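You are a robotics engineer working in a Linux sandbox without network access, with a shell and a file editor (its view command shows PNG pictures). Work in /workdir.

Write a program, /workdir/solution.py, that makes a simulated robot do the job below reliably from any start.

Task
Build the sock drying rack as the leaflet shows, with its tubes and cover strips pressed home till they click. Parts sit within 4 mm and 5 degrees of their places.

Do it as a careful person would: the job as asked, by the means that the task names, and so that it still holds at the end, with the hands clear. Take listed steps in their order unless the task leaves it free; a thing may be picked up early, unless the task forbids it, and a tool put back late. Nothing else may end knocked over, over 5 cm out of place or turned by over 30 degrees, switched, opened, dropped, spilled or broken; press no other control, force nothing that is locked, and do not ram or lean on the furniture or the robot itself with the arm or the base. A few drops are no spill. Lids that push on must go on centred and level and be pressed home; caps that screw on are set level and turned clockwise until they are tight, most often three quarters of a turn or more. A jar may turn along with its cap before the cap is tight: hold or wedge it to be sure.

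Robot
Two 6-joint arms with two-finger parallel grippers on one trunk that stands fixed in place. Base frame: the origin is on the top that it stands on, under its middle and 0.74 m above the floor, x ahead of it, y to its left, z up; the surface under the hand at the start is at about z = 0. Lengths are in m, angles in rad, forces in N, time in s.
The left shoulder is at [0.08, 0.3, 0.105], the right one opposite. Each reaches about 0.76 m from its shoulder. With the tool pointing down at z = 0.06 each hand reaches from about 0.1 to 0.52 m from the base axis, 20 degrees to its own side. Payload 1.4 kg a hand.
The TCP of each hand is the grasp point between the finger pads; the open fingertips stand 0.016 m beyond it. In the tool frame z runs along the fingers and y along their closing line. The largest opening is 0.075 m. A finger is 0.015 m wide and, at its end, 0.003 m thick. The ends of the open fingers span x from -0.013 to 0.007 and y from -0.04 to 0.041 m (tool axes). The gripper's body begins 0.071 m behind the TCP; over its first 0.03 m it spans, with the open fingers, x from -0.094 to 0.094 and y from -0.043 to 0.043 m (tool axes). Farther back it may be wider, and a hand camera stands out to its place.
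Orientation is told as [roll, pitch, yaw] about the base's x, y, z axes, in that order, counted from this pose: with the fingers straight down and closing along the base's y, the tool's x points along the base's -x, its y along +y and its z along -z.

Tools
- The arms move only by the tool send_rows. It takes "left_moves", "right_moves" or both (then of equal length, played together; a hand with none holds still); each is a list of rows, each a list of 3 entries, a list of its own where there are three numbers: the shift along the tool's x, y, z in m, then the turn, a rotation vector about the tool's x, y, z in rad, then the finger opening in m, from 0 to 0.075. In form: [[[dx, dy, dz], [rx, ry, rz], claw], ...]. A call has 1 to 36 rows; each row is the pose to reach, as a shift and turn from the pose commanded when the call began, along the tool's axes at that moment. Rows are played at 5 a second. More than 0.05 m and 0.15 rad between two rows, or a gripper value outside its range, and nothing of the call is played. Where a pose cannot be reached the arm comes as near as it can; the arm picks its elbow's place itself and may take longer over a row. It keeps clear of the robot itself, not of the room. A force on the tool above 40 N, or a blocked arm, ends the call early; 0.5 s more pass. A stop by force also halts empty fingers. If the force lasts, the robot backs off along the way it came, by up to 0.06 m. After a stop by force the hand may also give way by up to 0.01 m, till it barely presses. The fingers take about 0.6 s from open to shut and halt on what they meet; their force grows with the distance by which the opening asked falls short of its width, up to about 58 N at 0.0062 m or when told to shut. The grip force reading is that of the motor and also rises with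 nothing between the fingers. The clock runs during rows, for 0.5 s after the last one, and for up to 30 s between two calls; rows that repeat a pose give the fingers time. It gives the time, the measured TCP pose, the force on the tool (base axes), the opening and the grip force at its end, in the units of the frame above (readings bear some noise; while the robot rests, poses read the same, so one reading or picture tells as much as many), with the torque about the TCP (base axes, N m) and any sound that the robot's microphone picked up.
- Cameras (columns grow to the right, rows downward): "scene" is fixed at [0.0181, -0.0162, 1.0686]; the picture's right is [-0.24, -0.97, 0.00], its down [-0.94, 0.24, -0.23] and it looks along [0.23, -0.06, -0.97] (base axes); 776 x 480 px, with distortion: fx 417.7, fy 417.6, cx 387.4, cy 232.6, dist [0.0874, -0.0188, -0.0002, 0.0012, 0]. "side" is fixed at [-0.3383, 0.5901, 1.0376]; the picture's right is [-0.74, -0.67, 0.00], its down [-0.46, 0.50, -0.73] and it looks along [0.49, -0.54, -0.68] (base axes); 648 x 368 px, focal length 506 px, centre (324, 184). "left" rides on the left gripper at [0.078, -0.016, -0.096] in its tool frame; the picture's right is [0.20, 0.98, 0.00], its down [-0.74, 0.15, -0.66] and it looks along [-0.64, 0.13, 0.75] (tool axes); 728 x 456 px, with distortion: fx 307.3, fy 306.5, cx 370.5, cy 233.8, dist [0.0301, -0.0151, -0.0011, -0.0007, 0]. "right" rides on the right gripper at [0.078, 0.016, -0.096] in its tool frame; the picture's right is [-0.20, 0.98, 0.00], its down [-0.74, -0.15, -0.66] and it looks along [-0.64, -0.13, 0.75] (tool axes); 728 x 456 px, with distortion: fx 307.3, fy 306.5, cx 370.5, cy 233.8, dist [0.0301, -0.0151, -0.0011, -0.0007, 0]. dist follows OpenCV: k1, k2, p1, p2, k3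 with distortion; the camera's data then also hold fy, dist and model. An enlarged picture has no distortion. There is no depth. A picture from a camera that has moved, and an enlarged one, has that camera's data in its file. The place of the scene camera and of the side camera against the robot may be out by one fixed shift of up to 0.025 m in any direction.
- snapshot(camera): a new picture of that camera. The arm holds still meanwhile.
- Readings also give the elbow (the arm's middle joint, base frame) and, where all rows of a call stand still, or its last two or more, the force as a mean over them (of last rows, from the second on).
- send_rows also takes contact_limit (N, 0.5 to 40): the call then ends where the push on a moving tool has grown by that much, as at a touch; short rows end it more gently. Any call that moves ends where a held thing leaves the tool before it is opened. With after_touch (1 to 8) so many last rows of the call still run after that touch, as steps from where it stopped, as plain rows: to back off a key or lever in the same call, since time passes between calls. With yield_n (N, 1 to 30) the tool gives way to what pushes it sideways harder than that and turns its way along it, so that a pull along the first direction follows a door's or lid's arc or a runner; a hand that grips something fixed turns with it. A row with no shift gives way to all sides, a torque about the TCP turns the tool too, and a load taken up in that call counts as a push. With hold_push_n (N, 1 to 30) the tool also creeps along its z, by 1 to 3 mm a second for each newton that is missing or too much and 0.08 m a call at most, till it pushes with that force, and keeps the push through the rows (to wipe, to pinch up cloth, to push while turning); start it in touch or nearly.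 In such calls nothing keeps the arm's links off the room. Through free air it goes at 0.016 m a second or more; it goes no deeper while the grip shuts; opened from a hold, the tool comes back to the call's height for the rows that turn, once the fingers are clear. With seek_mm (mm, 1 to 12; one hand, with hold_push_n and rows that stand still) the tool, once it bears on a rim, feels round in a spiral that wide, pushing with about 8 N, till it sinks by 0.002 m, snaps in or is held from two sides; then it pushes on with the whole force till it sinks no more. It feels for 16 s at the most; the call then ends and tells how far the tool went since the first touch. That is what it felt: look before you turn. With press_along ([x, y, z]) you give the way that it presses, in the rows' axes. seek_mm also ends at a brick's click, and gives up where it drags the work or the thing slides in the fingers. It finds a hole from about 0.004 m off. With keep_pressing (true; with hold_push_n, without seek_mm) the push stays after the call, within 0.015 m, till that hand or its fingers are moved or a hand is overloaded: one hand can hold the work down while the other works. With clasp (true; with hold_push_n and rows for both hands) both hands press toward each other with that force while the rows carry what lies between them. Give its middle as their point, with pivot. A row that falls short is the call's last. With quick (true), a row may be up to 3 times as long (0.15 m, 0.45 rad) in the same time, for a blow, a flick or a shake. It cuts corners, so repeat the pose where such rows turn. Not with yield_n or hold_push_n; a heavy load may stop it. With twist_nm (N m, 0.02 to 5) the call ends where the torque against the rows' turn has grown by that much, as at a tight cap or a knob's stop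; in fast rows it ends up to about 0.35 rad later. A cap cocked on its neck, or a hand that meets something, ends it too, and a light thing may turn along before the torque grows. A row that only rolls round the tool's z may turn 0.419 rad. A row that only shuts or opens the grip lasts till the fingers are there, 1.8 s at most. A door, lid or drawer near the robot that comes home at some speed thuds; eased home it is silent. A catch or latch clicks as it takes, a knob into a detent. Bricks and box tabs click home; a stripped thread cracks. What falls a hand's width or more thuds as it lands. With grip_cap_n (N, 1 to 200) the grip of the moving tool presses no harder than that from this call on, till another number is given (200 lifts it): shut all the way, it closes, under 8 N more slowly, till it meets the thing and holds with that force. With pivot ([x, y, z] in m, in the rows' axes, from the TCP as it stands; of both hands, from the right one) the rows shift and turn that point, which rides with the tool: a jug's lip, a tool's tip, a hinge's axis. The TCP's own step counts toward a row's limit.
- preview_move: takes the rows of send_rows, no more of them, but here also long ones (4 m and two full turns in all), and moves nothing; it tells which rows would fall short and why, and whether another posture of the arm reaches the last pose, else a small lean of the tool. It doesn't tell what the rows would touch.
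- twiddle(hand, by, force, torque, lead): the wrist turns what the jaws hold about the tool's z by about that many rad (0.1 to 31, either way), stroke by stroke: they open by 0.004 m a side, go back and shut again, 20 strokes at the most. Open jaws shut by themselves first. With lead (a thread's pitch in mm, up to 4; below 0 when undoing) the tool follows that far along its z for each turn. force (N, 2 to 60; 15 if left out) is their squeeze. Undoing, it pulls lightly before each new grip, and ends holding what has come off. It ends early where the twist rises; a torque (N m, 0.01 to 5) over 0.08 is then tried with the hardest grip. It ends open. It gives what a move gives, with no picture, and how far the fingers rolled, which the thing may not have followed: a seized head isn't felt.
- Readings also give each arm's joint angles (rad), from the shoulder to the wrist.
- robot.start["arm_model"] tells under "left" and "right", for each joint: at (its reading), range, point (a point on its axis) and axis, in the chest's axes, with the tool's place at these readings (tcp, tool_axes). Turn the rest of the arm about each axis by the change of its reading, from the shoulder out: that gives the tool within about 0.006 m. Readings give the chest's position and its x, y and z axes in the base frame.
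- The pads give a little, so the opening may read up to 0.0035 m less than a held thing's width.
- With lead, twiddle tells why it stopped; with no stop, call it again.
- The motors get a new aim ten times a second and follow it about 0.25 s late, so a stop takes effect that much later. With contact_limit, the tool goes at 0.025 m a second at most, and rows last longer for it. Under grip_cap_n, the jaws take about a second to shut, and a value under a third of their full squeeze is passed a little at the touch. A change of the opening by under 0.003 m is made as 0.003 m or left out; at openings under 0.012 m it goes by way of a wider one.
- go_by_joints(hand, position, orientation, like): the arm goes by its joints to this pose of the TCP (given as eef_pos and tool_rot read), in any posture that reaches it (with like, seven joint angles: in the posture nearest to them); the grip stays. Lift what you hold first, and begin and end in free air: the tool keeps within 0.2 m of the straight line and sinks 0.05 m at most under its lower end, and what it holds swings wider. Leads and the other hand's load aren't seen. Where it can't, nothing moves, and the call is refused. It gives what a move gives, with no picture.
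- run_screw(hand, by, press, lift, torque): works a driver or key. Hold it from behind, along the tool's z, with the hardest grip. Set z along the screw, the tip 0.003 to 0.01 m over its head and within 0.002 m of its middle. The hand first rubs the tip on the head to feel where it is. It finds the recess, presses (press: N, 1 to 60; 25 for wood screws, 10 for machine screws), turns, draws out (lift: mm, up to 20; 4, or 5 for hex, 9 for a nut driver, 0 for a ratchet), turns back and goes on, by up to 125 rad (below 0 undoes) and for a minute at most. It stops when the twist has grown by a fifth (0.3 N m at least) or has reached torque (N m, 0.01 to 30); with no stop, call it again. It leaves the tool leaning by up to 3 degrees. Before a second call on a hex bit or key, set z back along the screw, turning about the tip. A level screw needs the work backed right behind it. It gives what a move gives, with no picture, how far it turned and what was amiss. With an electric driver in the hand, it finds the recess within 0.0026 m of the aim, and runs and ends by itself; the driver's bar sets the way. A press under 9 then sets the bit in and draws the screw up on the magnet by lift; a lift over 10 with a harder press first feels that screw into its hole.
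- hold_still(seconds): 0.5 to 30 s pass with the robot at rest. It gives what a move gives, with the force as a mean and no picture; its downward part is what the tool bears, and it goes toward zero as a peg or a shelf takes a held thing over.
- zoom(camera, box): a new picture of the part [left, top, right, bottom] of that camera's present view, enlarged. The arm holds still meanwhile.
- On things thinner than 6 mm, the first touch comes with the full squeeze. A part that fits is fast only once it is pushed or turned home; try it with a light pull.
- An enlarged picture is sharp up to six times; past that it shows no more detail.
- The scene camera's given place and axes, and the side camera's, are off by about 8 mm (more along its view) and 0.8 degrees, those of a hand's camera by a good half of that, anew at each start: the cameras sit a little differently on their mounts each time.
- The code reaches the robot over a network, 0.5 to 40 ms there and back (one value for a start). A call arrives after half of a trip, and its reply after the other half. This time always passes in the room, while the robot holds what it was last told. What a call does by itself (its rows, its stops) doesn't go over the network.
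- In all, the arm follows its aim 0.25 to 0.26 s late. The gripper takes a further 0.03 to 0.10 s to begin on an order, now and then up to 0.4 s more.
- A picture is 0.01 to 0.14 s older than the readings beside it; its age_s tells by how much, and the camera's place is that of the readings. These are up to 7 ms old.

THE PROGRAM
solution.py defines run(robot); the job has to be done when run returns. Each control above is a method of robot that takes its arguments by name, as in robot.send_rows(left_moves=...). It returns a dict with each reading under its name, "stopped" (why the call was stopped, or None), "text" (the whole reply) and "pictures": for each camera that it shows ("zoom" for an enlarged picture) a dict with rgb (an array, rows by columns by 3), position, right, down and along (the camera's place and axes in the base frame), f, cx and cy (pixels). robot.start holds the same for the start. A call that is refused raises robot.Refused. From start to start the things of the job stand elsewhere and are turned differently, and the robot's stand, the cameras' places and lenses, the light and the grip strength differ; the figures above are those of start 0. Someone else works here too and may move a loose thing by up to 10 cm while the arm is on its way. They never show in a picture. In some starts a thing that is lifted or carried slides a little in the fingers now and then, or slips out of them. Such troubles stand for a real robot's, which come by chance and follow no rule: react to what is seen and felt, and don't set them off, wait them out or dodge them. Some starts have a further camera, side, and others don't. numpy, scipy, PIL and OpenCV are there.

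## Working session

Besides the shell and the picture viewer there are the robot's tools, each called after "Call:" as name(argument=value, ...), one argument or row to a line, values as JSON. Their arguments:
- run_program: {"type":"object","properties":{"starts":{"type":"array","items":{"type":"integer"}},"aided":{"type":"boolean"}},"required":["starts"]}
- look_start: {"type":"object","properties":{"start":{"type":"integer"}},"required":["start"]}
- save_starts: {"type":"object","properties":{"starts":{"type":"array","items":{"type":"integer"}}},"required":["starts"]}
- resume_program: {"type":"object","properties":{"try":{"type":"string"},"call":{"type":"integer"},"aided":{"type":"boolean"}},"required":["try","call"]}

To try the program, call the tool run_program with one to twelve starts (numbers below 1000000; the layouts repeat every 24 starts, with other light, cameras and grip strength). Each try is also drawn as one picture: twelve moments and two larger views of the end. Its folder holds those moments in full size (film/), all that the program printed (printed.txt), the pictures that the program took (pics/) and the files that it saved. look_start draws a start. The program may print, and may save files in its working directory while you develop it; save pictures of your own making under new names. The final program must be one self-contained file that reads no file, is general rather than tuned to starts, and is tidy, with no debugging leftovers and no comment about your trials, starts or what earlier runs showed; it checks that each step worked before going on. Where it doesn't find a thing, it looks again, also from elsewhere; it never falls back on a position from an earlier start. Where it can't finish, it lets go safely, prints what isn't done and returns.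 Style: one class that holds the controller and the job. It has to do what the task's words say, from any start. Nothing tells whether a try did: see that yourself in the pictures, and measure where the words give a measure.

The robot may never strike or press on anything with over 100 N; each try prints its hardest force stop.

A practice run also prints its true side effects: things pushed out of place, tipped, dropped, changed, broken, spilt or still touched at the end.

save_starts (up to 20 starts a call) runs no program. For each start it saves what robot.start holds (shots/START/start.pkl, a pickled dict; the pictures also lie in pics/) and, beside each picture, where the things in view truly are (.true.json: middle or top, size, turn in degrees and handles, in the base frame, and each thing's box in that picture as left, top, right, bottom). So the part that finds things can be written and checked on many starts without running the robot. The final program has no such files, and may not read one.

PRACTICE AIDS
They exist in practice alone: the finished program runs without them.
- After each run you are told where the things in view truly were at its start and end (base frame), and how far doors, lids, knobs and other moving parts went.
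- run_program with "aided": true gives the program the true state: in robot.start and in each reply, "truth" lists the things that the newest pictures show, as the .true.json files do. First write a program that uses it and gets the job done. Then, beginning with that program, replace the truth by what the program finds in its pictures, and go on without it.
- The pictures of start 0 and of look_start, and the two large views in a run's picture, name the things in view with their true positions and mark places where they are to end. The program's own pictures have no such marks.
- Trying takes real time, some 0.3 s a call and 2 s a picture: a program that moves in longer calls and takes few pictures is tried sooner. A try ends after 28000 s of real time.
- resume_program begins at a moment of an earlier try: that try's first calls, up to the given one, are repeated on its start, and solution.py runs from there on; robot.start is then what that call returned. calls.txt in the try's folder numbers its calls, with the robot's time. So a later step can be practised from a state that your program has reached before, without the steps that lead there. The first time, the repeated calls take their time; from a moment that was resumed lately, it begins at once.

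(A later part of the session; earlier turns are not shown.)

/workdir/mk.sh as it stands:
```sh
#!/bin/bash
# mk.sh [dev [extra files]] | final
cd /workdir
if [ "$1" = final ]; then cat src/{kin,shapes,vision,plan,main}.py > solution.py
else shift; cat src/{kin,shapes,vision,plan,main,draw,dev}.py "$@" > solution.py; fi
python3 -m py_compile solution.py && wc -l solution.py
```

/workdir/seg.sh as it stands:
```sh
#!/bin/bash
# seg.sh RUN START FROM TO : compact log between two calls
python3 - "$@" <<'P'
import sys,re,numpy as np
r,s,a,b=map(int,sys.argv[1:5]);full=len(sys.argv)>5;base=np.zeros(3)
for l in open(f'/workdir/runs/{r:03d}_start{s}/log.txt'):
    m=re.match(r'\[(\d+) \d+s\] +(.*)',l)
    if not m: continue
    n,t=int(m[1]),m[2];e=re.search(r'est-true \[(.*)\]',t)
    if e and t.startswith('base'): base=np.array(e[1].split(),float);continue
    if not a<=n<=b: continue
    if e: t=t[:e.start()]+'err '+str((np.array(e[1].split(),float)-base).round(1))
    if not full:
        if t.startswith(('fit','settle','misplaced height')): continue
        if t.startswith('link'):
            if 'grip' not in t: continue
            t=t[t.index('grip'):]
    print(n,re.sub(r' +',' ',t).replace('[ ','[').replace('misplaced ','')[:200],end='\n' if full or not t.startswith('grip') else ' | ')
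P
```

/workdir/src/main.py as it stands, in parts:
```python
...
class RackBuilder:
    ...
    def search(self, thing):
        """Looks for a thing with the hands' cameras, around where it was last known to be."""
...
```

View /workdir/v/a.png

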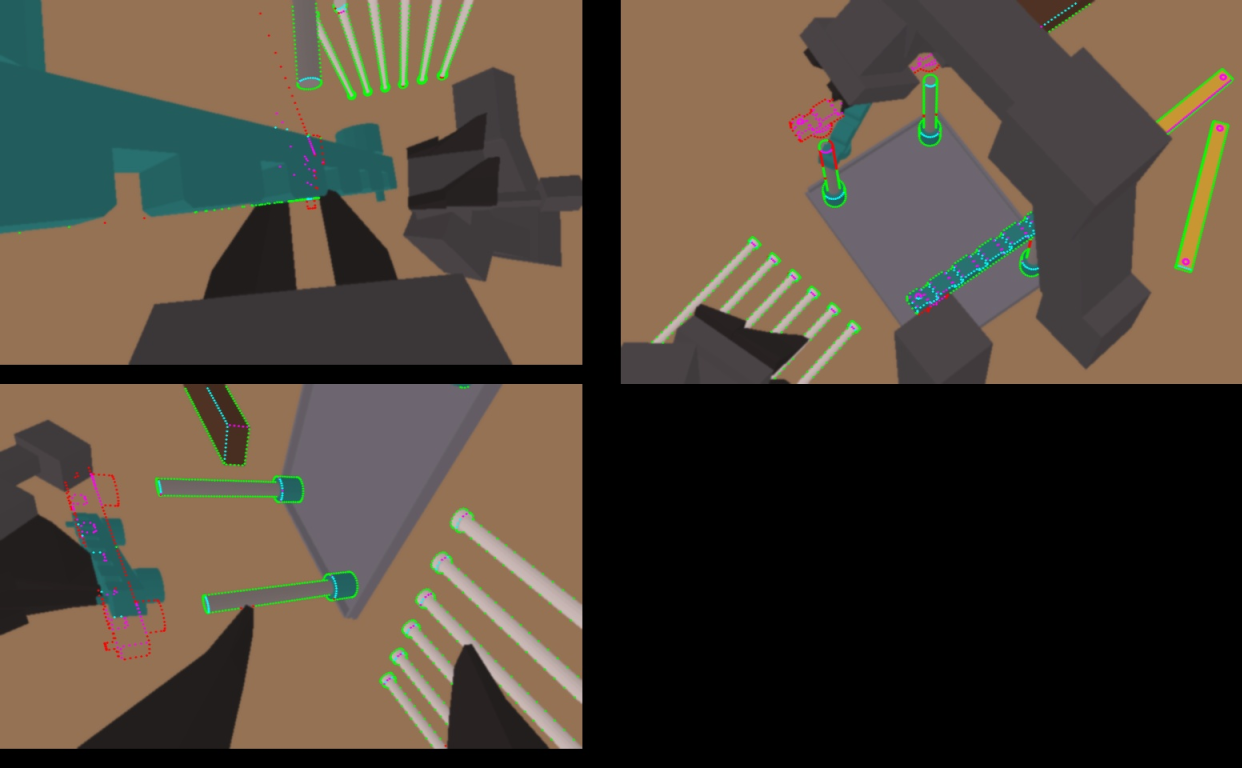

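```bash
cd /workdir && ./mk.sh dev && cp -r src old/src_029 && grep -c _dropping solution.py; df -h /workdir | tail -1
```

```text
2042 solution.py
0
/dev/vda        252G   20G   63G  24% /
```

Call:
run_program(
  starts=[420,421,422,423,424,425,426,427,428,429,430,431],
  aided=true,
)

```text
start 420: the program ran to its end; ended at 1407 s after 737 calls; force stops 0; side effects: none; picture: runs/029_start420/film.png
truly, at the start (base frame, m): rack base middle [0.316, -0.335, 0.017], turned -88.0 degrees; notched rail middle [0.256, -0.635, 0.024], turned 180.0 degrees; notched rail middle [0.33, -0.661, 0.024], turned -9.0 degrees; drying rod middle [0.209, -0.033, 0.023], turned -74.0 degrees; drying rod middle [0.241, -0.024, 0.023], turned -74.0 degrees; drying rod middle [0.274, -0.014, 0.023], turned -74.0 degrees; drying rod middle [0.307, -0.005, 0.023], turned -74.0 degrees; drying rod middle [0.339, 0.005, 0.023], turned -74.0 degrees; drying rod middle [0.372, 0.014, 0.023], turned -74.0 degrees; upright tube middle [0.433, -0.559, 0.085], turned -95.0 degrees; upright tube middle [0.428, -0.619, 0.085], turned -95.0 degrees; upright tube middle [0.423, -0.679, 0.085], turned -95.0 degrees; upright tube middle [0.417, -0.738, 0.085], turned -95.0 degrees; cover strip middle [0.179, -0.608, 0.005], turned 161.0 degrees; cover strip middle [0.031, -0.512, 0.005], turned -14.0 degrees; small hanger middle [0.397, 0.375, 0.005], turned -90.0 degrees
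truly, at the end (base frame, m): rack base middle [0.316, -0.335, 0.017], turned -88.0 degrees; notched rail middle [0.311, -0.223, 0.174], turned -88.0 degrees; notched rail middle [0.318, -0.448, 0.174], turned 92.0 degrees; drying rod middle [0.264, -0.338, 0.183], turned 92.0 degrees; drying rod middle [0.298, -0.336, 0.183], turned 92.0 degrees; drying rod middle [0.332, -0.335, 0.183], turned 92.0 degrees; drying rod middle [0.366, -0.334, 0.183], turned 92.0 degrees; drying rod middle [0.23, -0.339, 0.183], turned 92.0 degrees; drying rod middle [0.4, -0.333, 0.183], turned 92.0 degrees; upright tube middle [0.388, -0.221, 0.086], turned 57.0 degrees; upright tube middle [0.236, -0.226, 0.086], turned -77.0 degrees; upright tube middle [0.243, -0.45, 0.086], turned -172.0 degrees; upright tube middle [0.395, -0.445, 0.086], turned -161.0 degrees; cover strip middle [0.311, -0.223, 0.194], turned -88.0 degrees; cover strip middle [0.318, -0.448, 0.194], turned 92.0 degrees
real 1735 cpu 124 {'send_rows': (416, 1279), 'snapshotscene': (19, 19), 'zoomscene': (126, 119), 'snapshotleft': (8, 8), 'snapshotright': (96, 85), 'zoomleft': (72, 60)}

start 421: the program ran to its end; ended at 1411 s after 704 calls; force stops 0; side effects: none; picture: runs/029_start421/film.png
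truly, at the start (base frame, m): rack base middle [0.309, 0.238, 0.017], turned 6.0 degrees; notched rail middle [0.326, -0.129, 0.024], turned 1.0 degrees; notched rail middle [0.112, -0.01, 0.024], turned -173.0 degrees; drying rod middle [0.257, 0.573, 0.023], turned -106.0 degrees; drying rod middle [0.29, 0.564, 0.023], turned -106.0 degrees; drying rod middle [0.323, 0.554, 0.023], turned -106.0 degrees; drying rod middle [0.356, 0.545, 0.023], turned -106.0 degrees; drying rod middle [0.388, 0.536, 0.023], turned -106.0 degrees; drying rod middle [0.421, 0.527, 0.023], turned -106.0 degrees; upright tube middle [0.467, 0.033, 0.085], turned -89.0 degrees; upright tube middle [0.468, -0.027, 0.085], turned -89.0 degrees; upright tube middle [0.469, -0.087, 0.085], turned -89.0 degrees; upright tube middle [0.471, -0.147, 0.085], turned -89.0 degrees; cover strip middle [0.193, -0.076, 0.005], turned -8.0 degrees; cover strip middle [0.626, -0.063, 0.005], turned -177.0 degrees; rod rest middle [0.34, 0.55, 0.013], turned -106.0 degrees
truly, at the end (base frame, m): rack base middle [0.309, 0.238, 0.017], turned 6.0 degrees; notched rail middle [0.421, 0.25, 0.174], turned 6.0 degrees; notched rail middle [0.198, 0.227, 0.174], turned -174.0 degrees; drying rod middle [0.307, 0.255, 0.183], turned -174.0 degrees; drying rod middle [0.303, 0.289, 0.183], turned -174.0 degrees; drying rod middle [0.3, 0.323, 0.183], turned -174.0 degrees; drying rod middle [0.32, 0.154, 0.183], turned -174.0 degrees; drying rod middle [0.313, 0.222, 0.183], turned -174.0 degrees; drying rod middle [0.314, 0.188, 0.183], turned -174.0 degrees; upright tube middle [0.429, 0.175, 0.086], turned -89.0 degrees; upright tube middle [0.412, 0.326, 0.086], turned -122.0 degrees; upright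 tube middle [0.19, 0.302, 0.086], turned 5.0 degrees; upright tube middle [0.206, 0.151, 0.086], turned -81.0 degrees; cover strip middle [0.421, 0.25, 0.194], turned 6.0 degrees; cover strip middle [0.198, 0.227, 0.194], turned -174.0 degrees
real 1672 cpu 117 {'send_rows': (403, 1265), 'snapshotscene': (20, 19), 'zoomscene': (114, 93), 'snapshotleft': (76, 65), 'snapshotright': (27, 26), 'zoomright': (55, 42), 'zoomleft': (9, 7)}

start 422: the program ran to its end; ended at 1490 s after 773 calls; force stops 0; side effects: none; picture: runs/029_start422/film.png
truly, at the start (base frame, m): rack base middle [0.291, -0.327, 0.017], turned 178.0 degrees; notched rail middle [0.07, -0.579, 0.024], turned 172.0 degrees; notched rail middle [0.344, -0.742, 0.024], turned 170.0 degrees; drying rod middle [0.235, -0.001, 0.023], turned -107.0 degrees; drying rod middle [0.268, -0.011, 0.023], turned -107.0 degrees; drying rod middle [0.3, -0.021, 0.023], turned -107.0 degrees; drying rod middle [0.333, -0.031, 0.023], turned -107.0 degrees; drying rod middle [0.365, -0.041, 0.023], turned -107.0 degrees; drying rod middle [0.398, -0.051, 0.023], turned -107.0 degrees; upright tube middle [0.481, -0.543, 0.085], turned -102.0 degrees; upright tube middle [0.468, -0.602, 0.085], turned -102.0 degrees; upright tube middle [0.455, -0.66, 0.085], turned -102.0 degrees; upright tube middle [0.442, -0.719, 0.085], turned -102.0 degrees; cover strip middle [0.187, -0.67, 0.005], turned -13.0 degrees; cover strip middle [0.26, -0.622, 0.005], turned 4.0 degrees; small hanger middle [0.447, 0.325, 0.005], turned -90.0 degrees
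truly, at the end (base frame, m): rack base middle [0.291, -0.327, 0.017], turned 178.0 degrees; notched rail middle [0.178, -0.323, 0.174], turned 178.0 degrees; notched rail middle [0.402, -0.331, 0.174], turned 178.0 degrees; drying rod middle [0.29, -0.311, 0.183], turned 178.0 degrees; drying rod middle [0.287, -0.378, 0.183], turned 178.0 degrees; drying rod middle [0.294, -0.242, 0.183], turned -2.0 degrees; drying rod middle [0.284, -0.412, 0.183], turned 178.0 degrees; drying rod middle [0.292, -0.276, 0.183], turned 178.0 degrees; drying rod middle [0.29, -0.344, 0.183], turned 178.0 degrees; upright tube middle [0.182, -0.247, 0.086], turned -3.0 degrees; upright tube middle [0.176, -0.399, 0.086], turned -177.0 degrees; upright tube middle [0.406, -0.255, 0.086], turned -23.0 degrees; upright tube middle [0.4, -0.407, 0.086], turned -15.0 degrees; cover strip middle [0.402, -0.331, 0.194], turned -2.0 degrees; cover strip middle [0.178, -0.323, 0.194], turned -2.0 degrees
stopped in row 6 (right hand): the held thing left the tool; the commanded pose is now the measured one
real 1786 cpu 132 {'send_rows': (428, 1360), 'snapshotscene': (22, 17), 'zoomscene': (133, 95), 'snapshotleft': (14, 12), 'snapshotright': (95, 72), 'zoomleft': (71, 48), 'go_by_joints': (5, 4), 'hold_still': (1, 1), 'zoomright': (4, 2)}

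start 423: the program ran to its end; ended at 1381 s after 706 calls; force stops 0; side effects: none; picture: runs/029_start423/film.png
truly, at the start (base frame, m): rack base middle [0.319, -0.31, 0.017], turned -80.0 degrees; notched rail middle [0.043, -0.546, 0.024], turned 26.0 degrees; notched rail middle [0.343, -0.722, 0.024], turned -173.0 degrees; drying rod middle [0.143, 0.021, 0.023], turned -84.0 degrees; drying rod middle [0.177, 0.025, 0.023], turned -84.0 degrees; drying rod middle [0.211, 0.028, 0.023], turned -84.0 degrees; drying rod middle [0.244, 0.032, 0.023], turned -84.0 degrees; drying rod middle [0.278, 0.036, 0.023], turned -84.0 degrees; drying rod middle [0.312, 0.039, 0.023], turned -84.0 degrees; upright tube middle [0.43, -0.559, 0.085], turned -91.0 degrees; upright tube middle [0.429, -0.619, 0.085], turned -91.0 degrees; upright tube middle [0.428, -0.679, 0.085], turned -91.0 degrees; upright tube middle [0.427, -0.739, 0.085], turned -91.0 degrees; cover strip middle [0.159, -0.667, 0.005], turned -2.0 degrees; cover strip middle [0.25, -0.647, 0.005], turned -20.0 degrees; small hanger middle [0.397, 0.375, 0.005], turned -90.0 degrees
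truly, at the end (base frame, m): rack base middle [0.319, -0.31, 0.017], turned -80.0 degrees; notched rail middle [0.337, -0.421, 0.174], turned 100.0 degrees; notched rail middle [0.3, -0.2, 0.174], turned -80.0 degrees; drying rod middle [0.368, -0.3, 0.183], turned -80.0 degrees; drying rod middle [0.336, -0.307, 0.183], turned 99.0 degrees; drying rod middle [0.302, -0.312, 0.183], turned 100.0 degrees; drying rod middle [0.269, -0.319, 0.183], turned 99.0 degrees; drying rod middle [0.402, -0.295, 0.183], turned 100.0 degrees; drying rod middle [0.235, -0.324, 0.183], turned 99.0 degrees; upright tube middle [0.375, -0.187, 0.086], turned 87.0 degrees; upright tube middle [0.226, -0.212, 0.086], turned -22.0 degrees; upright tube middle [0.263, -0.433, 0.086], turned -164.0 degrees; upright tube middle [0.413, -0.408, 0.086], turned -102.0 degrees; cover strip middle [0.3, -0.2, 0.194], turned 99.0 degrees; cover strip middle [0.337, -0.421, 0.194], turned 100.0 degrees
real 1603 cpu 111 {'send_rows': (401, 1239), 'snapshotscene': (19, 15), 'zoomscene': (114, 78), 'snapshotleft': (8, 7), 'snapshotright': (94, 70), 'zoomleft': (70, 46)}

start 424: the program ran to its end; ended at 1398 s after 696 calls; force stops 0; side effects: none; picture: runs/029_start424/film.png
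truly, at the start (base frame, m): rack base middle [0.245, 0.1, 0.017], turned -89.0 degrees; notched rail middle [0.329, -0.181, 0.024], turned 1.0 degrees; notched rail middle [0.388, -0.165, 0.024], turned 1.0 degrees; drying rod middle [0.29, 0.454, 0.023], turned -105.0 degrees; drying rod middle [0.323, 0.445, 0.023], turned -105.0 degrees; drying rod middle [0.356, 0.436, 0.023], turned -105.0 degrees; drying rod middle [0.389, 0.427, 0.023], turned -105.0 degrees; drying rod middle [0.421, 0.418, 0.023], turned -105.0 degrees; drying rod middle [0.454, 0.409, 0.023], turned -105.0 degrees; upright tube middle [0.476, -0.062, 0.085], turned -95.0 degrees; upright tube middle [0.471, -0.122, 0.085], turned -95.0 degrees; upright tube middle [0.466, -0.181, 0.085], turned -95.0 degrees; upright tube middle [0.457, -0.237, 0.085], turned -96.0 degrees; cover strip middle [0.073, -0.149, 0.005], turned -140.0 degrees; cover strip middle [0.234, -0.189, 0.005], turned -2.0 degrees; rod rest middle [0.373, 0.431, 0.013], turned -105.0 degrees
truly, at the end (base frame, m): rack base middle [0.243, 0.101, 0.017], turned -90.0 degrees; notched rail middle [0.243, -0.012, 0.174], turned -90.0 degrees; notched rail middle [0.241, 0.213, 0.174], turned 90.0 degrees; drying rod middle [0.327, 0.101, 0.183], turned 90.0 degrees; drying rod middle [0.259, 0.102, 0.183], turned 90.0 degrees; drying rod middle [0.293, 0.099, 0.183], turned 90.0 degrees; drying rod middle [0.225, 0.101, 0.183], turned 90.0 degrees; drying rod middle [0.157, 0.101, 0.183], turned 90.0 degrees; drying rod middle [0.191, 0.1, 0.183], turned 90.0 degrees; upright tube middle [0.318, 0.213, 0.086], turned 6.0 degrees; upright tube middle [0.166, 0.212, 0.086], turned -118.0 degrees; upright tube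 middle [0.319, -0.011, 0.086], turned 18.0 degrees; upright tube middle [0.167, -0.012, 0.086], turned -57.0 degrees; cover strip middle [0.243, -0.012, 0.194], turned 90.0 degrees; cover strip middle [0.241, 0.213, 0.194], turned 91.0 degrees
real 1628 cpu 120 {'send_rows': (399, 1235), 'snapshotscene': (19, 15), 'zoomscene': (110, 80), 'snapshotleft': (68, 54), 'snapshotright': (32, 27), 'zoomleft': (19, 14), 'zoomright': (49, 33)}

start 425: the program ran to its end; ended at 1359 s after 667 calls; force stops 0; side effects: none; picture: runs/029_start425/film.png
truly, at the start (base frame, m): rack base middle [0.405, -0.004, 0.017], turned -89.0 degrees; notched rail middle [0.325, -0.43, 0.024], turned -177.0 degrees; notched rail middle [0.394, -0.33, 0.024], turned 9.0 degrees; drying rod middle [0.308, 0.307, 0.023], turned -77.0 degrees; drying rod middle [0.341, 0.315, 0.023], turned -77.0 degrees; drying rod middle [0.374, 0.322, 0.023], turned -77.0 degrees; drying rod middle [0.407, 0.33, 0.023], turned -77.0 degrees; drying rod middle [0.44, 0.337, 0.023], turned -77.0 degrees; drying rod middle [0.473, 0.345, 0.023], turned -77.0 degrees; upright tube middle [0.488, -0.258, 0.085], turned -92.0 degrees; upright tube middle [0.485, -0.318, 0.085], turned -92.0 degrees; upright tube middle [0.483, -0.378, 0.085], turned -92.0 degrees; upright tube middle [0.48, -0.438, 0.085], turned -92.0 degrees; cover strip middle [0.161, -0.18, 0.005], turned -168.0 degrees; cover strip middle [0.251, -0.289, 0.005], turned 7.0 degrees; rod rest middle [0.391, 0.326, 0.013], turned -77.0 degrees
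truly, at the end (base frame, m): rack base middle [0.405, -0.004, 0.017], turned -89.0 degrees; notched rail middle [0.403, 0.109, 0.174], turned -89.0 degrees; notched rail middle [0.407, -0.115, 0.174], turned 91.0 degrees; drying rod middle [0.321, -0.006, 0.183], turned -89.0 degrees; drying rod middle [0.355, -0.003, 0.183], turned -89.0 degrees; drying rod middle [0.422, -0.002, 0.183], turned -89.0 degrees; drying rod middle [0.456, -0.003, 0.183], turned -89.0 degrees; drying rod middle [0.389, -0.003, 0.183], turned -89.0 degrees; drying rod middle [0.49, -0.003, 0.183], turned -89.0 degrees; upright tube middle [0.331, -0.117, 0.086], turned 6.0 degrees; upright tube middle [0.483, -0.114, 0.086], turned 51.0 degrees; upright tube middle [0.479, 0.11, 0.086], turned 30.0 degrees; upright tube middle [0.327, 0.107, 0.086], turned 2.0 degrees; cover strip middle [0.407, -0.115, 0.194], turned 91.0 degrees; cover strip middle [0.403, 0.109, 0.194], turned 91.0 degrees
real 1651 cpu 123 {'send_rows': (382, 1239), 'snapshotscene': (19, 18), 'zoomscene': (106, 93), 'snapshotleft': (49, 45), 'snapshotright': (47, 44), 'zoomleft': (31, 27), 'zoomright': (33, 24)}

start 426: the program ran to its end; ended at 1335 s after 672 calls; force stops 0; side effects: none; picture: runs/029_start426/film.png
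truly, at the start (base frame, m): rack base middle [0.262, -0.272, 0.017], turned -100.0 degrees; notched rail middle [0.467, -0.301, 0.024], turned -19.0 degrees; notched rail middle [0.332, -0.576, 0.024], turned -24.0 degrees; drying rod middle [0.143, 0.093, 0.023], turned -101.0 degrees; drying rod middle [0.176, 0.087, 0.023], turned -101.0 degrees; drying rod middle [0.21, 0.081, 0.023], turned -101.0 degrees; drying rod middle [0.243, 0.074, 0.023], turned -101.0 degrees; drying rod middle [0.277, 0.068, 0.023], turned -101.0 degrees; drying rod middle [0.31, 0.062, 0.023], turned -101.0 degrees; upright tube middle [0.48, -0.48, 0.085], turned -90.0 degrees; upright tube middle [0.48, -0.54, 0.085], turned -90.0 degrees; upright tube middle [0.48, -0.6, 0.085], turned -90.0 degrees; upright tube middle [0.48, -0.66, 0.085], turned -90.0 degrees; cover strip middle [0.112, -0.688, 0.005], turned 165.0 degrees; cover strip middle [0.334, -0.758, 0.005], turned 86.0 degrees; small hanger middle [0.447, 0.425, 0.005], turned -90.0 degrees
truly, at the end (base frame, m): rack base middle [0.261, -0.272, 0.017], turned -100.0 degrees; notched rail middle [0.241, -0.381, 0.174], turned -100.0 degrees; notched rail middle [0.281, -0.162, 0.174], turned 80.0 degrees; drying rod middle [0.345, -0.287, 0.183], turned -100.0 degrees; drying rod middle [0.311, -0.282, 0.183], turned -101.0 degrees; drying rod middle [0.244, -0.27, 0.183], turned -100.0 degrees; drying rod middle [0.277, -0.277, 0.183], turned 80.0 degrees; drying rod middle [0.211, -0.263, 0.183], turned -100.0 degrees; drying rod middle [0.178, -0.256, 0.183], turned -100.0 degrees; upright tube middle [0.166, -0.368, 0.086], turned -126.0 degrees; upright tube middle [0.316, -0.396, 0.086], turned -52.0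 degrees; upright tube middle [0.207, -0.148, 0.086], turned -44.0 degrees; upright tube middle [0.356, -0.176, 0.086], turned -98.0 degrees; cover strip middle [0.241, -0.381, 0.194], turned -100.0 degrees; cover strip middle [0.281, -0.162, 0.194], turned 80.0 degrees
real 1562 cpu 105 {'send_rows': (395, 1231), 'snapshotscene': (19, 14), 'zoomscene': (105, 72), 'snapshotleft': (8, 6), 'snapshotright': (87, 66), 'zoomleft': (57, 39), 'go_by_joints': (1, 1)}

start 427: the program ran to its end; ended at 1394 s after 708 calls; force stops 0; side effects: none; picture: runs/029_start427/film.png
truly, at the start (base frame, m): rack base middle [0.319, -0.243, 0.017], turned 179.0 degrees; notched rail middle [0.32, -0.477, 0.024], turned 160.0 degrees; notched rail middle [0.4, -0.57, 0.024], turned 0.0 degrees; drying rod middle [0.161, 0.048, 0.023], turned -66.0 degrees; drying rod middle [0.192, 0.062, 0.023], turned -66.0 degrees; drying rod middle [0.223, 0.076, 0.023], turned -66.0 degrees; drying rod middle [0.254, 0.089, 0.023], turned -66.0 degrees; drying rod middle [0.285, 0.103, 0.023], turned -66.0 degrees; drying rod middle [0.316, 0.117, 0.023], turned -66.0 degrees; upright tube middle [0.468, -0.471, 0.085], turned -84.0 degrees; upright tube middle [0.475, -0.53, 0.085], turned -84.0 degrees; upright tube middle [0.481, -0.59, 0.085], turned -84.0 degrees; upright tube middle [0.488, -0.65, 0.085], turned -84.0 degrees; cover strip middle [0.203, -0.485, 0.005], turned -16.0 degrees; cover strip middle [0.109, -0.493, 0.005], turned 169.0 degrees; small hanger middle [0.447, 0.425, 0.005], turned -90.0 degrees
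truly, at the end (base frame, m): rack base middle [0.318, -0.244, 0.017], turned 179.0 degrees; notched rail middle [0.43, -0.246, 0.174], turned -1.0 degrees; notched rail middle [0.206, -0.242, 0.174], turned 179.0 degrees; drying rod middle [0.321, -0.159, 0.183], turned -1.0 degrees; drying rod middle [0.317, -0.328, 0.183], turned 179.0 degrees; drying rod middle [0.319, -0.294, 0.183], turned -1.0 degrees; drying rod middle [0.32, -0.227, 0.183], turned -1.0 degrees; drying rod middle [0.318, -0.192, 0.183], turned 179.0 degrees; drying rod middle [0.318, -0.261, 0.183], turned 179.0 degrees; upright tube middle [0.205, -0.317, 0.086], turned -27.0 degrees; upright tube middle [0.432, -0.17, 0.086], turned -121.0 degrees; upright tube middle [0.208, -0.165, 0.086], turned -53.0 degrees; upright tube middle [0.429, -0.322, 0.086], turned -36.0 degrees; cover strip middle [0.43, -0.246, 0.194], turned -1.0 degrees; cover strip middle [0.206, -0.242, 0.194], turned -1.0 degrees
real 1703 cpu 123 {'send_rows': (394, 1255), 'snapshotscene': (21, 22), 'zoomscene': (117, 103), 'snapshotleft': (39, 35), 'snapshotright': (65, 62), 'zoomleft': (45, 38), 'zoomright': (27, 20)}

start 428: the program ran to its end; ended at 1425 s after 708 calls; force stops 0; side effects: none; picture: runs/029_start428/film.png
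truly, at the start (base frame, m): rack base middle [0.202, 0.007, 0.017], turned 98.0 degrees; notched rail middle [0.323, -0.392, 0.024], turned -176.0 degrees; notched rail middle [0.399, -0.282, 0.024], turned -1.0 degrees; drying rod middle [0.279, 0.324, 0.023], turned -63.0 degrees; drying rod middle [0.309, 0.34, 0.023], turned -63.0 degrees; drying rod middle [0.339, 0.355, 0.023], turned -63.0 degrees; drying rod middle [0.37, 0.371, 0.023], turned -63.0 degrees; drying rod middle [0.4, 0.386, 0.023], turned -63.0 degrees; drying rod middle [0.43, 0.401, 0.023], turned -63.0 degrees; upright tube middle [0.475, -0.223, 0.085], turned -88.0 degrees; upright tube middle [0.477, -0.283, 0.085], turned -88.0 degrees; upright tube middle [0.48, -0.343, 0.085], turned -87.0 degrees; upright tube middle [0.482, -0.402, 0.085], turned -88.0 degrees; cover strip middle [0.154, -0.315, 0.005], turned 173.0 degrees; cover strip middle [0.258, -0.283, 0.005], turned -7.0 degrees; tube holder middle [0.479, -0.312, 0.016], turned -88.0 degrees
truly, at the end (base frame, m): rack base middle [0.202, 0.007, 0.017], turned 98.0 degrees; notched rail middle [0.187, 0.118, 0.174], turned -82.0 degrees; notched rail middle [0.216, -0.104, 0.174], turned -82.0 degrees; drying rod middle [0.118, -0.004, 0.183], turned -82.0 degrees; drying rod middle [0.15, 0.001, 0.183], turned -82.0 degrees; drying rod middle [0.285, 0.02, 0.183], turned -82.0 degrees; drying rod middle [0.252, 0.015, 0.183], turned -82.0 degrees; drying rod middle [0.185, 0.004, 0.183], turned 98.0 degrees; drying rod middle [0.218, 0.011, 0.183], turned -82.0 degrees; upright tube middle [0.292, -0.094, 0.086], turned 14.0 degrees; upright tube middle [0.112, 0.108, 0.086], turned 117.0 degrees; upright tube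 middle [0.142, -0.114, 0.086], turned -106.0 degrees; upright tube middle [0.263, 0.128, 0.086], turned 21.0 degrees; cover strip middle [0.216, -0.104, 0.194], turned 97.0 degrees; cover strip middle [0.187, 0.118, 0.194], turned -82.0 degrees
real 1693 cpu 123 {'send_rows': (398, 1271), 'snapshotscene': (20, 18), 'zoomscene': (115, 96), 'snapshotleft': (44, 36), 'snapshotright': (60, 56), 'zoomleft': (42, 30), 'zoomright': (29, 22)}

start 429: the program ran to its end; ended at 1350 s after 695 calls; force stops 0; side effects: none; picture: runs/029_start429/film.png
truly, at the start (base frame, m): rack base middle [0.353, 0.172, 0.017], turned 2.0 degrees; notched rail middle [0.565, -0.106, 0.024], turned -11.0 degrees; notched rail middle [0.325, -0.118, 0.024], turned -1.0 degrees; drying rod middle [0.241, 0.59, 0.023], turned -115.0 degrees; drying rod middle [0.272, 0.575, 0.023], turned -115.0 degrees; drying rod middle [0.303, 0.561, 0.023], turned -115.0 degrees; drying rod middle [0.333, 0.547, 0.023], turned -115.0 degrees; drying rod middle [0.364, 0.532, 0.023], turned -115.0 degrees; drying rod middle [0.395, 0.518, 0.023], turned -115.0 degrees; upright tube middle [0.412, -0.006, 0.085], turned -90.0 degrees; upright tube middle [0.412, -0.066, 0.085], turned -90.0 degrees; upright tube middle [0.412, -0.126, 0.085], turned -90.0 degrees; upright tube middle [0.413, -0.186, 0.085], turned -90.0 degrees; cover strip middle [0.088, 0.002, 0.005], turned 179.0 degrees; cover strip middle [0.27, -0.109, 0.005], turned 2.0 degrees; tube holder middle [0.412, -0.096, 0.016], turned -90.0 degrees
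truly, at the end (base frame, m): rack base middle [0.352, 0.172, 0.017], turned 2.0 degrees; notched rail middle [0.24, 0.167, 0.174], turned 2.0 degrees; notched rail middle [0.464, 0.176, 0.174], turned 2.0 degrees; drying rod middle [0.351, 0.223, 0.183], turned -178.0 degrees; drying rod middle [0.354, 0.087, 0.183], turned -178.0 degrees; drying rod middle [0.353, 0.189, 0.183], turned -178.0 degrees; drying rod middle [0.356, 0.121, 0.183], turned -178.0 degrees; drying rod middle [0.349, 0.257, 0.183], turned -178.0 degrees; drying rod middle [0.355, 0.155, 0.183], turned -178.0 degrees; upright tube middle [0.237, 0.243, 0.086], turned -70.0 degrees; upright tube middle [0.468, 0.1, 0.086], turned -164.0 degrees; upright tube middle [0.461, 0.252, 0.086], turned 24.0 degrees; upright tube middle [0.244, 0.091, 0.086], turned -58.0 degrees; cover strip middle [0.24, 0.167, 0.194], turned -178.0 degrees; cover strip middle [0.464, 0.176, 0.194], turned 2.0 degrees
real 1577 cpu 113 {'send_rows': (383, 1180), 'snapshotscene': (19, 15), 'zoomscene': (115, 88), 'snapshotleft': (86, 74), 'snapshotright': (19, 17), 'zoomleft': (9, 7), 'zoomright': (64, 44)}

start 430: the program ran to its end; ended at 1404 s after 714 calls; force stops 0; side effects: none; picture: runs/029_start430/film.png
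truly, at the start (base frame, m): rack base middle [0.314, 0.128, 0.017], turned -89.0 degrees; notched rail middle [0.297, -0.147, 0.024], turned -13.0 degrees; notched rail middle [0.391, -0.14, 0.024], turned 3.0 degrees; drying rod middle [0.23, 0.482, 0.023], turned -102.0 degrees; drying rod middle [0.263, 0.475, 0.023], turned -102.0 degrees; drying rod middle [0.297, 0.468, 0.023], turned -102.0 degrees; drying rod middle [0.33, 0.461, 0.023], turned -102.0 degrees; drying rod middle [0.363, 0.455, 0.023], turned -102.0 degrees; drying rod middle [0.397, 0.448, 0.023], turned -102.0 degrees; upright tube middle [0.49, -0.013, 0.085], turned -94.0 degrees; upright tube middle [0.486, -0.073, 0.085], turned -94.0 degrees; upright tube middle [0.481, -0.133, 0.085], turned -94.0 degrees; upright tube middle [0.477, -0.193, 0.085], turned -94.0 degrees; cover strip middle [0.046, -0.104, 0.005], turned 71.0 degrees; cover strip middle [0.326, -0.359, 0.005], turned -103.0 degrees; rod rest middle [0.314, 0.465, 0.013], turned -102.0 degrees
truly, at the end (base frame, m): rack base middle [0.314, 0.128, 0.017], turned -89.0 degrees; notched rail middle [0.311, 0.241, 0.174], turned 91.0 degrees; notched rail middle [0.316, 0.016, 0.174], turned -89.0 degrees; drying rod middle [0.364, 0.129, 0.183], turned -89.0 degrees; drying rod middle [0.262, 0.127, 0.183], turned 91.0 degrees; drying rod middle [0.331, 0.129, 0.183], turned 91.0 degrees; drying rod middle [0.297, 0.128, 0.183], turned 91.0 degrees; drying rod middle [0.228, 0.127, 0.183], turned 91.0 degrees; drying rod middle [0.399, 0.13, 0.183], turned 91.0 degrees; upright tube middle [0.235, 0.239, 0.086], turned -16.0 degrees; upright tube middle [0.387, 0.242, 0.086], turned -148.0 degrees; upright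 tube middle [0.24, 0.015, 0.086], turned -70.0 degrees; upright tube middle [0.392, 0.018, 0.086], turned 4.0 degrees; cover strip middle [0.311, 0.241, 0.194], turned -88.0 degrees; cover strip middle [0.316, 0.016, 0.194], turned -89.0 degrees
real 1667 cpu 114 {'send_rows': (402, 1253), 'snapshotscene': (19, 17), 'zoomscene': (115, 97), 'snapshotleft': (73, 61), 'snapshotright': (32, 31), 'zoomleft': (20, 16), 'zoomright': (53, 41)}

start 431: the program ran to its end; ended at 1487 s after 804 calls; force stops 0; side effects: none; picture: runs/029_start431/film.png
truly, at the start (base frame, m): rack base middle [0.319, 0.019, 0.017], turned -102.0 degrees; notched rail middle [0.59, -0.381, 0.024], turned -23.0 degrees; notched rail middle [0.134, 0.036, 0.024], turned -176.0 degrees; drying rod middle [0.195, 0.413, 0.023], turned -111.0 degrees; drying rod middle [0.227, 0.401, 0.023], turned -111.0 degrees; drying rod middle [0.259, 0.389, 0.023], turned -111.0 degrees; drying rod middle [0.291, 0.377, 0.023], turned -111.0 degrees; drying rod middle [0.322, 0.364, 0.023], turned -111.0 degrees; drying rod middle [0.354, 0.352, 0.023], turned -111.0 degrees; upright tube middle [0.443, -0.2, 0.085], turned -93.0 degrees; upright tube middle [0.44, -0.26, 0.085], turned -93.0 degrees; upright tube middle [0.437, -0.32, 0.085], turned -93.0 degrees; upright tube middle [0.434, -0.38, 0.085], turned -93.0 degrees; cover strip middle [0.161, -0.23, 0.005], turned 0.0 degrees; cover strip middle [0.312, -0.257, 0.005], turned 149.0 degrees; tube holder middle [0.438, -0.29, 0.016], turned -93.0 degrees
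truly, at the end (base frame, m): rack base middle [0.319, 0.019, 0.017], turned -102.0 degrees; notched rail middle [0.296, -0.091, 0.174], turned -102.0 degrees; notched rail middle [0.341, 0.129, 0.174], turned -101.0 degrees; drying rod middle [0.334, 0.015, 0.183], turned 78.0 degrees; drying rod middle [0.268, 0.027, 0.183], turned 78.0 degrees; drying rod middle [0.301, 0.02, 0.183], turned 78.0 degrees; drying rod middle [0.368, 0.008, 0.183], turned 78.0 degrees; drying rod middle [0.234, 0.034, 0.183], turned 78.0 degrees; drying rod middle [0.402, 0.002, 0.183], turned 78.0 degrees; upright tube middle [0.371, -0.106, 0.086], turned 8.0 degrees; upright tube middle [0.267, 0.144, 0.086], turned 31.0 degrees; upright tube middle [0.416, 0.113, 0.086], turned -21.0 degrees; upright tube middle [0.222, -0.076, 0.086], turned 17.0 degrees; cover strip middle [0.341, 0.129, 0.194], turned 79.0 degrees; cover strip middle [0.296, -0.091, 0.194], turned 78.0 degrees
the rail is no longer where it was
the fingers missed the rail
the fingers missed the rail
real 1796 cpu 136 {'send_rows': (428, 1328), 'snapshotscene': (25, 21), 'zoomscene': (172, 139), 'snapshotleft': (56, 44), 'snapshotright': (49, 41), 'zoomleft': (31, 23), 'zoomright': (39, 25), 'go_by_joints': (4, 2)}
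```

```bash
cd /workdir; ./brief.sh 29 | sed -E 's/[0-9]+:[lr]-(tube\*|rail|rod)\. //g' | cut -c1-900; python3 fin.py 29 | cut -c1-200
```

```text
029_start420 602:r-strip M. P* 683:r-strip. P*
029_start421 545:l-strip. P* 604:r-strip nw. 642:l-strip. P*
029_start422 227:r-rail <236 stopped in row 6 (right hand): the held thing left the tool; the comma> <237 LOSE rail [ 361.8 -740.7   71.4]> 633:r-strip. P* 683:r-strip M. P*
029_start423 592:r-strip. P* 652:r-strip. P*
029_start424 562:l-strip. P* 638:r-strip. P*
029_start425 539:l-strip. P* 605:r-strip. P*
029_start426 513:r-rod nw. 554:r-strip. P* 616:r-strip. P*
029_start427 581:r-strip. P* 646:r-strip. P*
029_start428 555:r-strip. P* 615:r-strip laid 651:r-strip. P*
029_start429 137:l-tube M*. 576:l-strip. P* 636:l-strip. P*
029_start430 590:r-strip. P* 652:l-strip. P*
029_start431 54:r-tube M*. 288:r-rail <292 the rail is no longer where it was > <299 LOSE rail [ 559.9 -514.1   23.5]> 319:r-rail <329 LOSE rail [ 669.  -402.7   23. ]> <329 the fingers missed the rail > 354:r-rail <364 LOSE rail [ 667.1 -393.6   23.2]> <364 the fingers missed the rail > 681:r-strip. P* 744:l-strip. P*
start420 rods along [0.4, 0.5, 0.6, 0.6, 1.3, 1.4] z [86, 174, 183, 194]
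start421 rods along [-2.3, -2.3, 0.2, 0.2, 0.2, 0.7] z [86, 174, 183, 194]
start422 rods along [-4.0, -2.2, -1.6, -0.8, -0.4, -0.0] z [86, 174, 183, 194]
start423 rods along [-0.6, 0.1, 0.2, 0.8, 1.1, 1.8] z [86, 174, 183, 194]
start424 rods along [-2.4, -0.7, -0.5, 0.2, 0.8, 0.9] z [86, 174, 183, 194]
start425 rods along [-1.9, -1.7, -1.3, -0.1, 0.5, 0.5] z [86, 174, 183, 194]
start426 rods along [-2.0, -1.1, -0.9, -0.1, 0.3, 0.8] z [86, 174, 183, 194]
start427 rods along [-1.9, -1.7, -1.5, -0.5, -0.3, 0.9] z [86, 174, 183, 194]
start428 rods along [-2.1, -1.9, -1.5, -0.8, 0.0, 0.8] z [86, 174, 183, 194]
start429 rods along [-1.4, 0.4, 1.0, 1.7, 1.9, 2.3] z [86, 174, 183, 194]
start430 rods along [-0.9, -0.6, -0.4, -0.2, -0.1, 0.1] z [86, 174, 183, 194]
start431 rods along [-2.6, -2.4, -2.3, -1.0, -0.9, -0.0] z [86, 174, 183, 194]
```

```bash
cd /workdir && cat > t46.py <<'E'
# rods: error along the rod at each stage
import re,glob,sys,numpy as np
np.set_printoptions(precision=1,suppress=True,linewidth=170)
A=[]
for d in sorted(glob.glob(f'runs/{int(sys.argv[1]):03d}_start*')):
    S={};hand=None
    for l in open(d+'/log.txt'):
        m=re.search(r'^\[(\d+).*misplaced (\w+) rod \[(.*)\]',l)
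        if '==== PICK' in l: hand=l.split('PICK')[1].split()[0][0];g=l.split('grasp')[1].strip()
        if m: S[m[2] if m[2]!='height' or 'height' not in S else 'h2']=np.array(m[3].split(),float).reshape(2,3).mean(0)[:2]
        m=re.search(r'PLACED rod \[(.*)\]',l)
        if m:
            p=np.array(m[1].split(),float);A.append([*S['line_up'],*S['height'],*S['insert'],p[0]])
            if d.endswith(tuple(sys.argv[2:])): print(d[-3:],l.split()[0],hand,g,'line',S['line_up'],'glide',S['height'],'pressed',S['insert'],'released(seat)',p)
            S={}
A=np.array(A);print([np.sqrt(np.mean(np.sum(A[:,i:i+2]**2,1))).round(2) for i in(0,2,4)],np.sqrt(np.mean(A[:,6]**2)).round(2),np.sort(abs(A[:,6]))[-12:])
E
python3 t46.py 29 422 431 421; grep "misplaced inspect rod" runs/029_start422/log.txt | tail -3
```

```text
421 [344 l [0. 0. 6.] 0.0 line [ 0.1 -0.5] glide [ 0.7 -0.1] pressed [ 2.8 -0.3] released(seat) [ 2.2 -0.6 -0.2]
421 [385 l [0. 0. 6.] 7.0 line [0.3 0.7] glide [-0.5 -0.1] pressed [-0.1  0.2] released(seat) [-0.2  0.3 -0.3]
421 [425 l [0. 0. 6.] 7.0 line [-0.9  0. ] glide [0.7 0.8] pressed [1.6 0.2] released(seat) [ 1.9  0.2 -0.2]
421 [462 l [0. 0. 6.] 15.0 line [0.2 0.6] glide [0.1 0.2] pressed [-0.6  0.3] released(seat) [-0.5  0.2 -0.1]
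421 [502 l [0. 0. 6.] 23.0 line [ 0.2 -0.5] glide [-1.4  0.4] pressed [ 0.  -0.3] released(seat) [-0.3 -0.3 -0.2]
421 [539 l [0. 0. 6.] 23.0 line [ 0.6 -0.6] glide [-0.6  0.4] pressed [-0.2 -0.4] released(seat) [-0.2  0.5 -0.2]
422 [375 r [0. 0. 6.] 7.0 line [-0.7  0.4] glide [-0.1 -1. ] pressed [-1.2  0.1] released(seat) [-2.7 -0.2  0.2]
422 [418 l [0. 0. 6.] 0.0 line [1.  0.1] glide [-0.2  0.2] pressed [ 0.2 -0.3] released(seat) [ 1.  -0.1  0. ]
422 [462 r [0. 0. 6.] 15.0 line [ 0.2 -0.6] glide [-1.1 -0.1] pressed [-1.4 -0.6] released(seat) [-1.4  0.4  0. ]
422 [500 r [30.  0.  6.] 23.0 line [-0.5 -0.2] glide [-1.4  0.2] pressed [-0.5 -0.1] released(seat) [-0.5 -0.3 -0. ]
422 [542 r [0. 0. 6.] 15.0 line [-0.1 -0.2] glide [-0.6 -0.3] pressed [-0.7 -0.6] released(seat) [-1.3 -0.   0.1]
422 [586 r [0. 0. 6.] 23.0 line [-0.9  0.3] glide [-0.5 -0.5] pressed [-0.1  0.2] released(seat) [-0.1  0.4 -0.1]
422 [626 r [0. 0. 6.] 23.0 line [-0.9  0.6] glide [-0.8  0. ] pressed [-0.3  0.2] released(seat) [-0.3  0.3  0. ]
431 [473 l [0. 0. 6.] 0.0 line [-0.1 -0.6] glide [ 0.1 -0.4] pressed [-0.2  1.4] released(seat) [1.9 0.7 0.5]
431 [509 l [0. 0. 6.] 0.0 line [-0.2 -0.5] glide [0.6 0.9] pressed [-0.2 -1.8] released(seat) [-1.8  0.7  0.4]
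431 [554 l [0. 0. 6.] 0.0 line [-0.7  0.1] glide [-0.3  0.6] pressed [-0.7 -0.6] released(seat) [-1.   0.6  0.6]
431 [596 l [0. 0. 6.] 0.0 line [ 0.6 -0.3] glide [-0.1  0.1] pressed [-0.1 -0.2] released(seat) [-0.1  0.8  0.4]
431 [632 l [0. 0. 6.] 15.0 line [-0.5 -0.5] glide [-0.3 -0.4] pressed [-0.4 -0.9] released(seat) [-1.   0.9  0.6]
431 [675 l [0. 0. 6.] 7.0 line [-0.7 -0.5] glide [-0.3  0.3] pressed [-1.   0.2] released(seat) [-0.2  0.9  0.4]
[np.float64(0.73), np.float64(0.86), np.float64(1.03)] 1.02 [1.3 1.4 1.8 1.8 1.9 1.9 1.9 2.  2.2 2.3 2.3 2.7]
[633 1201s] misplaced inspect rod [-1.7  0.2  0.1 -1.8  0.1  0.2]
[633 1201s] misplaced inspect rod [-2.4  0.6  0.1 -2.4  0.4  0.1]
[633 1201s] misplaced inspect rod [-2.1 -0.2  0.  -2.1 -0.3 -0.1]
```

```bash
cd /workdir && ./seg.sh 29 431 288 402 | grep -v " try " | cut -c1-230 | head -60
```

```text
288 base [-0. 0.1 0. -0.1 0.1 -0.7] rail [-0.1 -0.1 -0. 2.5 -0.1 0.9]
288 rail true [342. 129. 174.] tilt 0 err [-0.7 0.5 -1.1]
288 ==== PICK right rail [584.1 -405.2 23.5] grasp [0. 0. 33.] -30.0
288 turn [0. 0. 170.3] q [-39. 95. 99. 106. -52. 182.] guard [221.4]
292 ALIGN rail rail [0. -12. 0. 0. -0. 73.3]
292 ALIGN rail rail [-110. 0. 0. 0. 0. -0.]
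292 hits -23.1
292 hits -85.8
292 rail true [675. -379. 24.] tilt 0 err [-106. -109.1 -0.5]
292 !! TROUBLE RuntimeError: the rail is no longer where it was IN ['assemble', 'advance', 'pick']
294 glide [0.7 1.3 5.8 -12.4 -30.7 3.2] F [-0.4, 0.9, -1.5] gap 0.042
297 base [-0.1 -0. 0. 0. -0.4 0.1]
298 base [0.1 0. 0. -0. 0.1 0.1] rail [0.1 0.1 0. 1.5 -0.1 -0.2]
299 rail [0. 0. 0. 0. 0. -0.]
299 !! LOSE rail [559.9 -514.1 23.5]
301 ALIGN rail rail [-0. 6. 0. 0. -0. 31.4]
301 rail [0. 0. 0. 0. -0. -0.]
302 ALIGN rail rail [3. 0. 0. 0. 0. 0.]
302 rail [-0.1 -0.5 -0. -6.7 0.3 -6.2]
302 rail [-0. -0. -0. -0.2 0.1 -0. ]
303 ALIGN rail rail [0. -6. 0. 0. -0. -0.]
303 rail [-0.6 -0.2 -4.1 -5.4 5.8 6. ]
303 rail [0.1 -0.2 -0. 1. 0.1 4.6]
304 ALIGN rail rail [-0. 6. 0. -0. 0. 31.4]
304 rail [-0.3 0. -0.4 -144.9 2.7 -3.1]
304 rail [3. -0. -1.3 -101. -0.4 -6.9]
305 rail [-0.9 0.7 0. -1.4 0. -5.4]
305 rail [-1.1 1.1 -0. 1.7 -0.3 2.8]
306 ALIGN rail rail [-3. 9. 0. 0. 0. -31.4]
306 rail [0.7 0. -1.4 -1.7 -21.3 -0.1]
306 rail [0.3 0. -0. -0.7 -1. -0. ]
307 ALIGN rail rail [12. -9. -0. -0. -0. -94.2]
307 rail [-0.2 -0. 0. 2.4 -10.3 0.1]
307 rail [0.2 0. -0.2 3.2 6.1 -0.1]
308 ALIGN rail rail [-33. 3. 0. 0. 0. -94.2]
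308 rail [-1.8 -4.8 0. -1. 0.1 15.6]
308 rail [0. -0.3 -0. -8.9 -0.1 -0.6]
309 ALIGN rail rail [-33. 9. 0. 0. 0. -94.2]
309 rail [-2.7 -0. -0.4 -0.8 -9.2 -0. ]
309 rail [0. 0. -1.9 -0.2 13. 0.1]
310 ALIGN rail rail [-9. -9. 0. -0. 0. 94.2]
310 rail [-0. 0. 2.7 3.8 16.7 -0.1]
310 rail [0.2 0. 1.4 1.9 7.9 -0.1]
311 ALIGN rail rail [33. 0. 0. 0. 0. 0.]
311 rail [-1. 0.6 0. -13.3 -0.1 7.4]
311 rail [-3.7 -0.6 0. 3.8 -0.3 12.1]
312 ALIGN rail rail [33. 9. 0. 0. 0. 94.2]
312 rail [-1.4 -0. -1.4 -3.5 -10.7 0. ]
312 rail [0.1 -0. -0.8 3.9 -1.1 -0. ]
313 ALIGN rail rail [33. -9. 0. -0. 0. -62.8]
313 rail [-0.4 0. 0.8 5.6 -13.1 0.2]
313 rail [-0.5 -0. -1.3 -3.6 -5.3 0.1]
314 ALIGN rail rail [-15. -6. 0. 0. 0. -94.2]
314 rail [1.8 2.2 -0. -16. -0.1 -27.5]
314 rail [-2.8 -0.3 0. 14.6 -0.3 6.2]
315 ALIGN rail rail [0. 9. 0. 0. -0. 94.2]
315 rail [-1.1 0. -2.5 -4.7 21. 0.3]
315 rail [-0.4 0. -0.5 -2.2 9.5 0.3]
316 ALIGN rail rail [-9. -9. 0. -0. -0. -0.]
316 rail [2.1 -0. -0.1 7.6 -14.2 0.2]
```

```bash
cd /workdir && ./seg.sh 29 431 318 402 | grep -E "locate|PICK|turn|true|glide|pick rail|LOSE|TROUBLE|hits" | cut -c1-230 | head -34; grep -E " try rail" runs/029_start431/log.txt | awk '$5>0.6' | cut -c1-80 | tail -9
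```

```text
319 locate rail True rail true [675. -379. 24.] tilt 0 err [3.1 2.5 -0.5]
319 rail true [342. 129. 174.] tilt 0 err [-0.8 0.5 -1.1]
319 ==== PICK right rail [669. -402.5 23.5] grasp [40. 0. 33.] 45.0
319 turn [0. 0. -39.] q [-15. 110. 65. 66. -42. -43.] guard [247.9]
324 rail true [675. -379. 24.] tilt 0 err [3.1 2.3 -1. ]
324 pick rail [-0.1 -0.4 0.1 -0.1 -0.4 -1. ]
328 glide [14.6 1.9 18.4 8.3 -82. 17.8] F [2.1, -0.4, 7.7] gap 0.042 trail [-20.3 -6. -9.3] [-19.4 -5.6 -8.5] [-23. -5.2 -3.5] [-22.8 -5. -3.2]
329 !! LOSE rail [669. -402.7 23. ]
329 !! TROUBLE RuntimeError: the fingers missed the rail IN ['assemble', 'advance', 'pick']
331 glide [-2.2 0.7 -23. -12.5 -75.3 1.5] F [-4.1, 1.1, -1.7] gap 0.0151
354 locate rail True rail true [673. -370. 24.] tilt 0 err [3.2 2.2 -1.2]
354 rail true [342. 129. 174.] tilt 0 err [-0.7 0.5 -1.1]
354 ==== PICK right rail [667.1 -393.8 22.8] grasp [40. 0. 33.] 45.0
354 turn [0. 0. -39.] q [-14. 108. 69. 66. -45. -47.] guard [251.4]
359 rail true [673. -370. 24.] tilt 0 err [3.2 2.4 -0.8]
359 pick rail [-0.1 0.1 0.6 -0.2 0.1 0.1]
363 glide [13.7 2. 18.6 10.6 -81.6 17.4] F [5.7, -0.4, 9.1] gap 0.042 trail [-18.6 -3.8 -10.2] [-18.1 -3. -9.4] [-17.3 -2.7 -9.3] [-22.2 -5.4 -4.1]
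364 !! LOSE rail [667.1 -393.6 23.2]
364 !! TROUBLE RuntimeError: the fingers missed the rail IN ['assemble', 'advance', 'pick']
366 glide [-2.6 1.5 -22.5 -7.7 -69. 4.3] F [-1.6, 0.9, -1.7] gap 0.0151
389 locate rail True rail true [672. -365. 24.] tilt 0 err [2.8 1.8 -0.6]
389 rail true [342. 129. 174.] tilt 0 err [-0.8 0.5 -1.1]
389 ==== PICK right rail [665.7 -389.2 23.4] grasp [20. 0. 33.] 45.0
389 turn [0. 0. -39.] q [-17. 105. 73. 67. -50. -54.] guard [254.5]
394 rail true [672. -365. 24.] tilt 0 err [2.8 1.9 -0.5]
394 pick rail [0.1 -0. 0.4 -0. 0. -0.2]
398 glide [1.8 -0.5 1.6 -2.4 -13.3 3.4] F [-9.5, 1.5, -0.2] gap 0.042 trail [-8.1 -0.4 -7.2] [-2.4 -0.6 -1.3] [-2.4 -0.6 -1.3] [-2. -1.4 -0.3]
400 glide [-3.8 1.6 -20.7 -21.2 -70.3 1.7] F [9.7, -2.1, 0.0] gap 0.0193
400 turn [0. 0. 180.] q [91. -10. 177. 101. 68. 100.] guard [169.3]
[9 20s]   try rail 0.98 [ 583.8 -405.3   23.5]
[11 20s]   try rail 0.98 [125.2   8.8  23.5]
[302 587s]   try rail 0.99 [ 669.  -402.5   23.5]
[339 627s]   try rail 0.99 [ 667.1 -393.8   22.8]
[340 627s]   try rail 0.99 [ 667.1 -393.5   23.5]
[342 627s]   try rail 0.63 [ 663.1 -393.8   21.9]
[374 667s]   try rail 0.99 [ 665.7 -389.4   23. ]
[375 667s]   try rail 0.99 [ 665.7 -389.2   23.4]
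[377 667s]   try rail 0.63 [ 661.8 -387.4   25.2]
```

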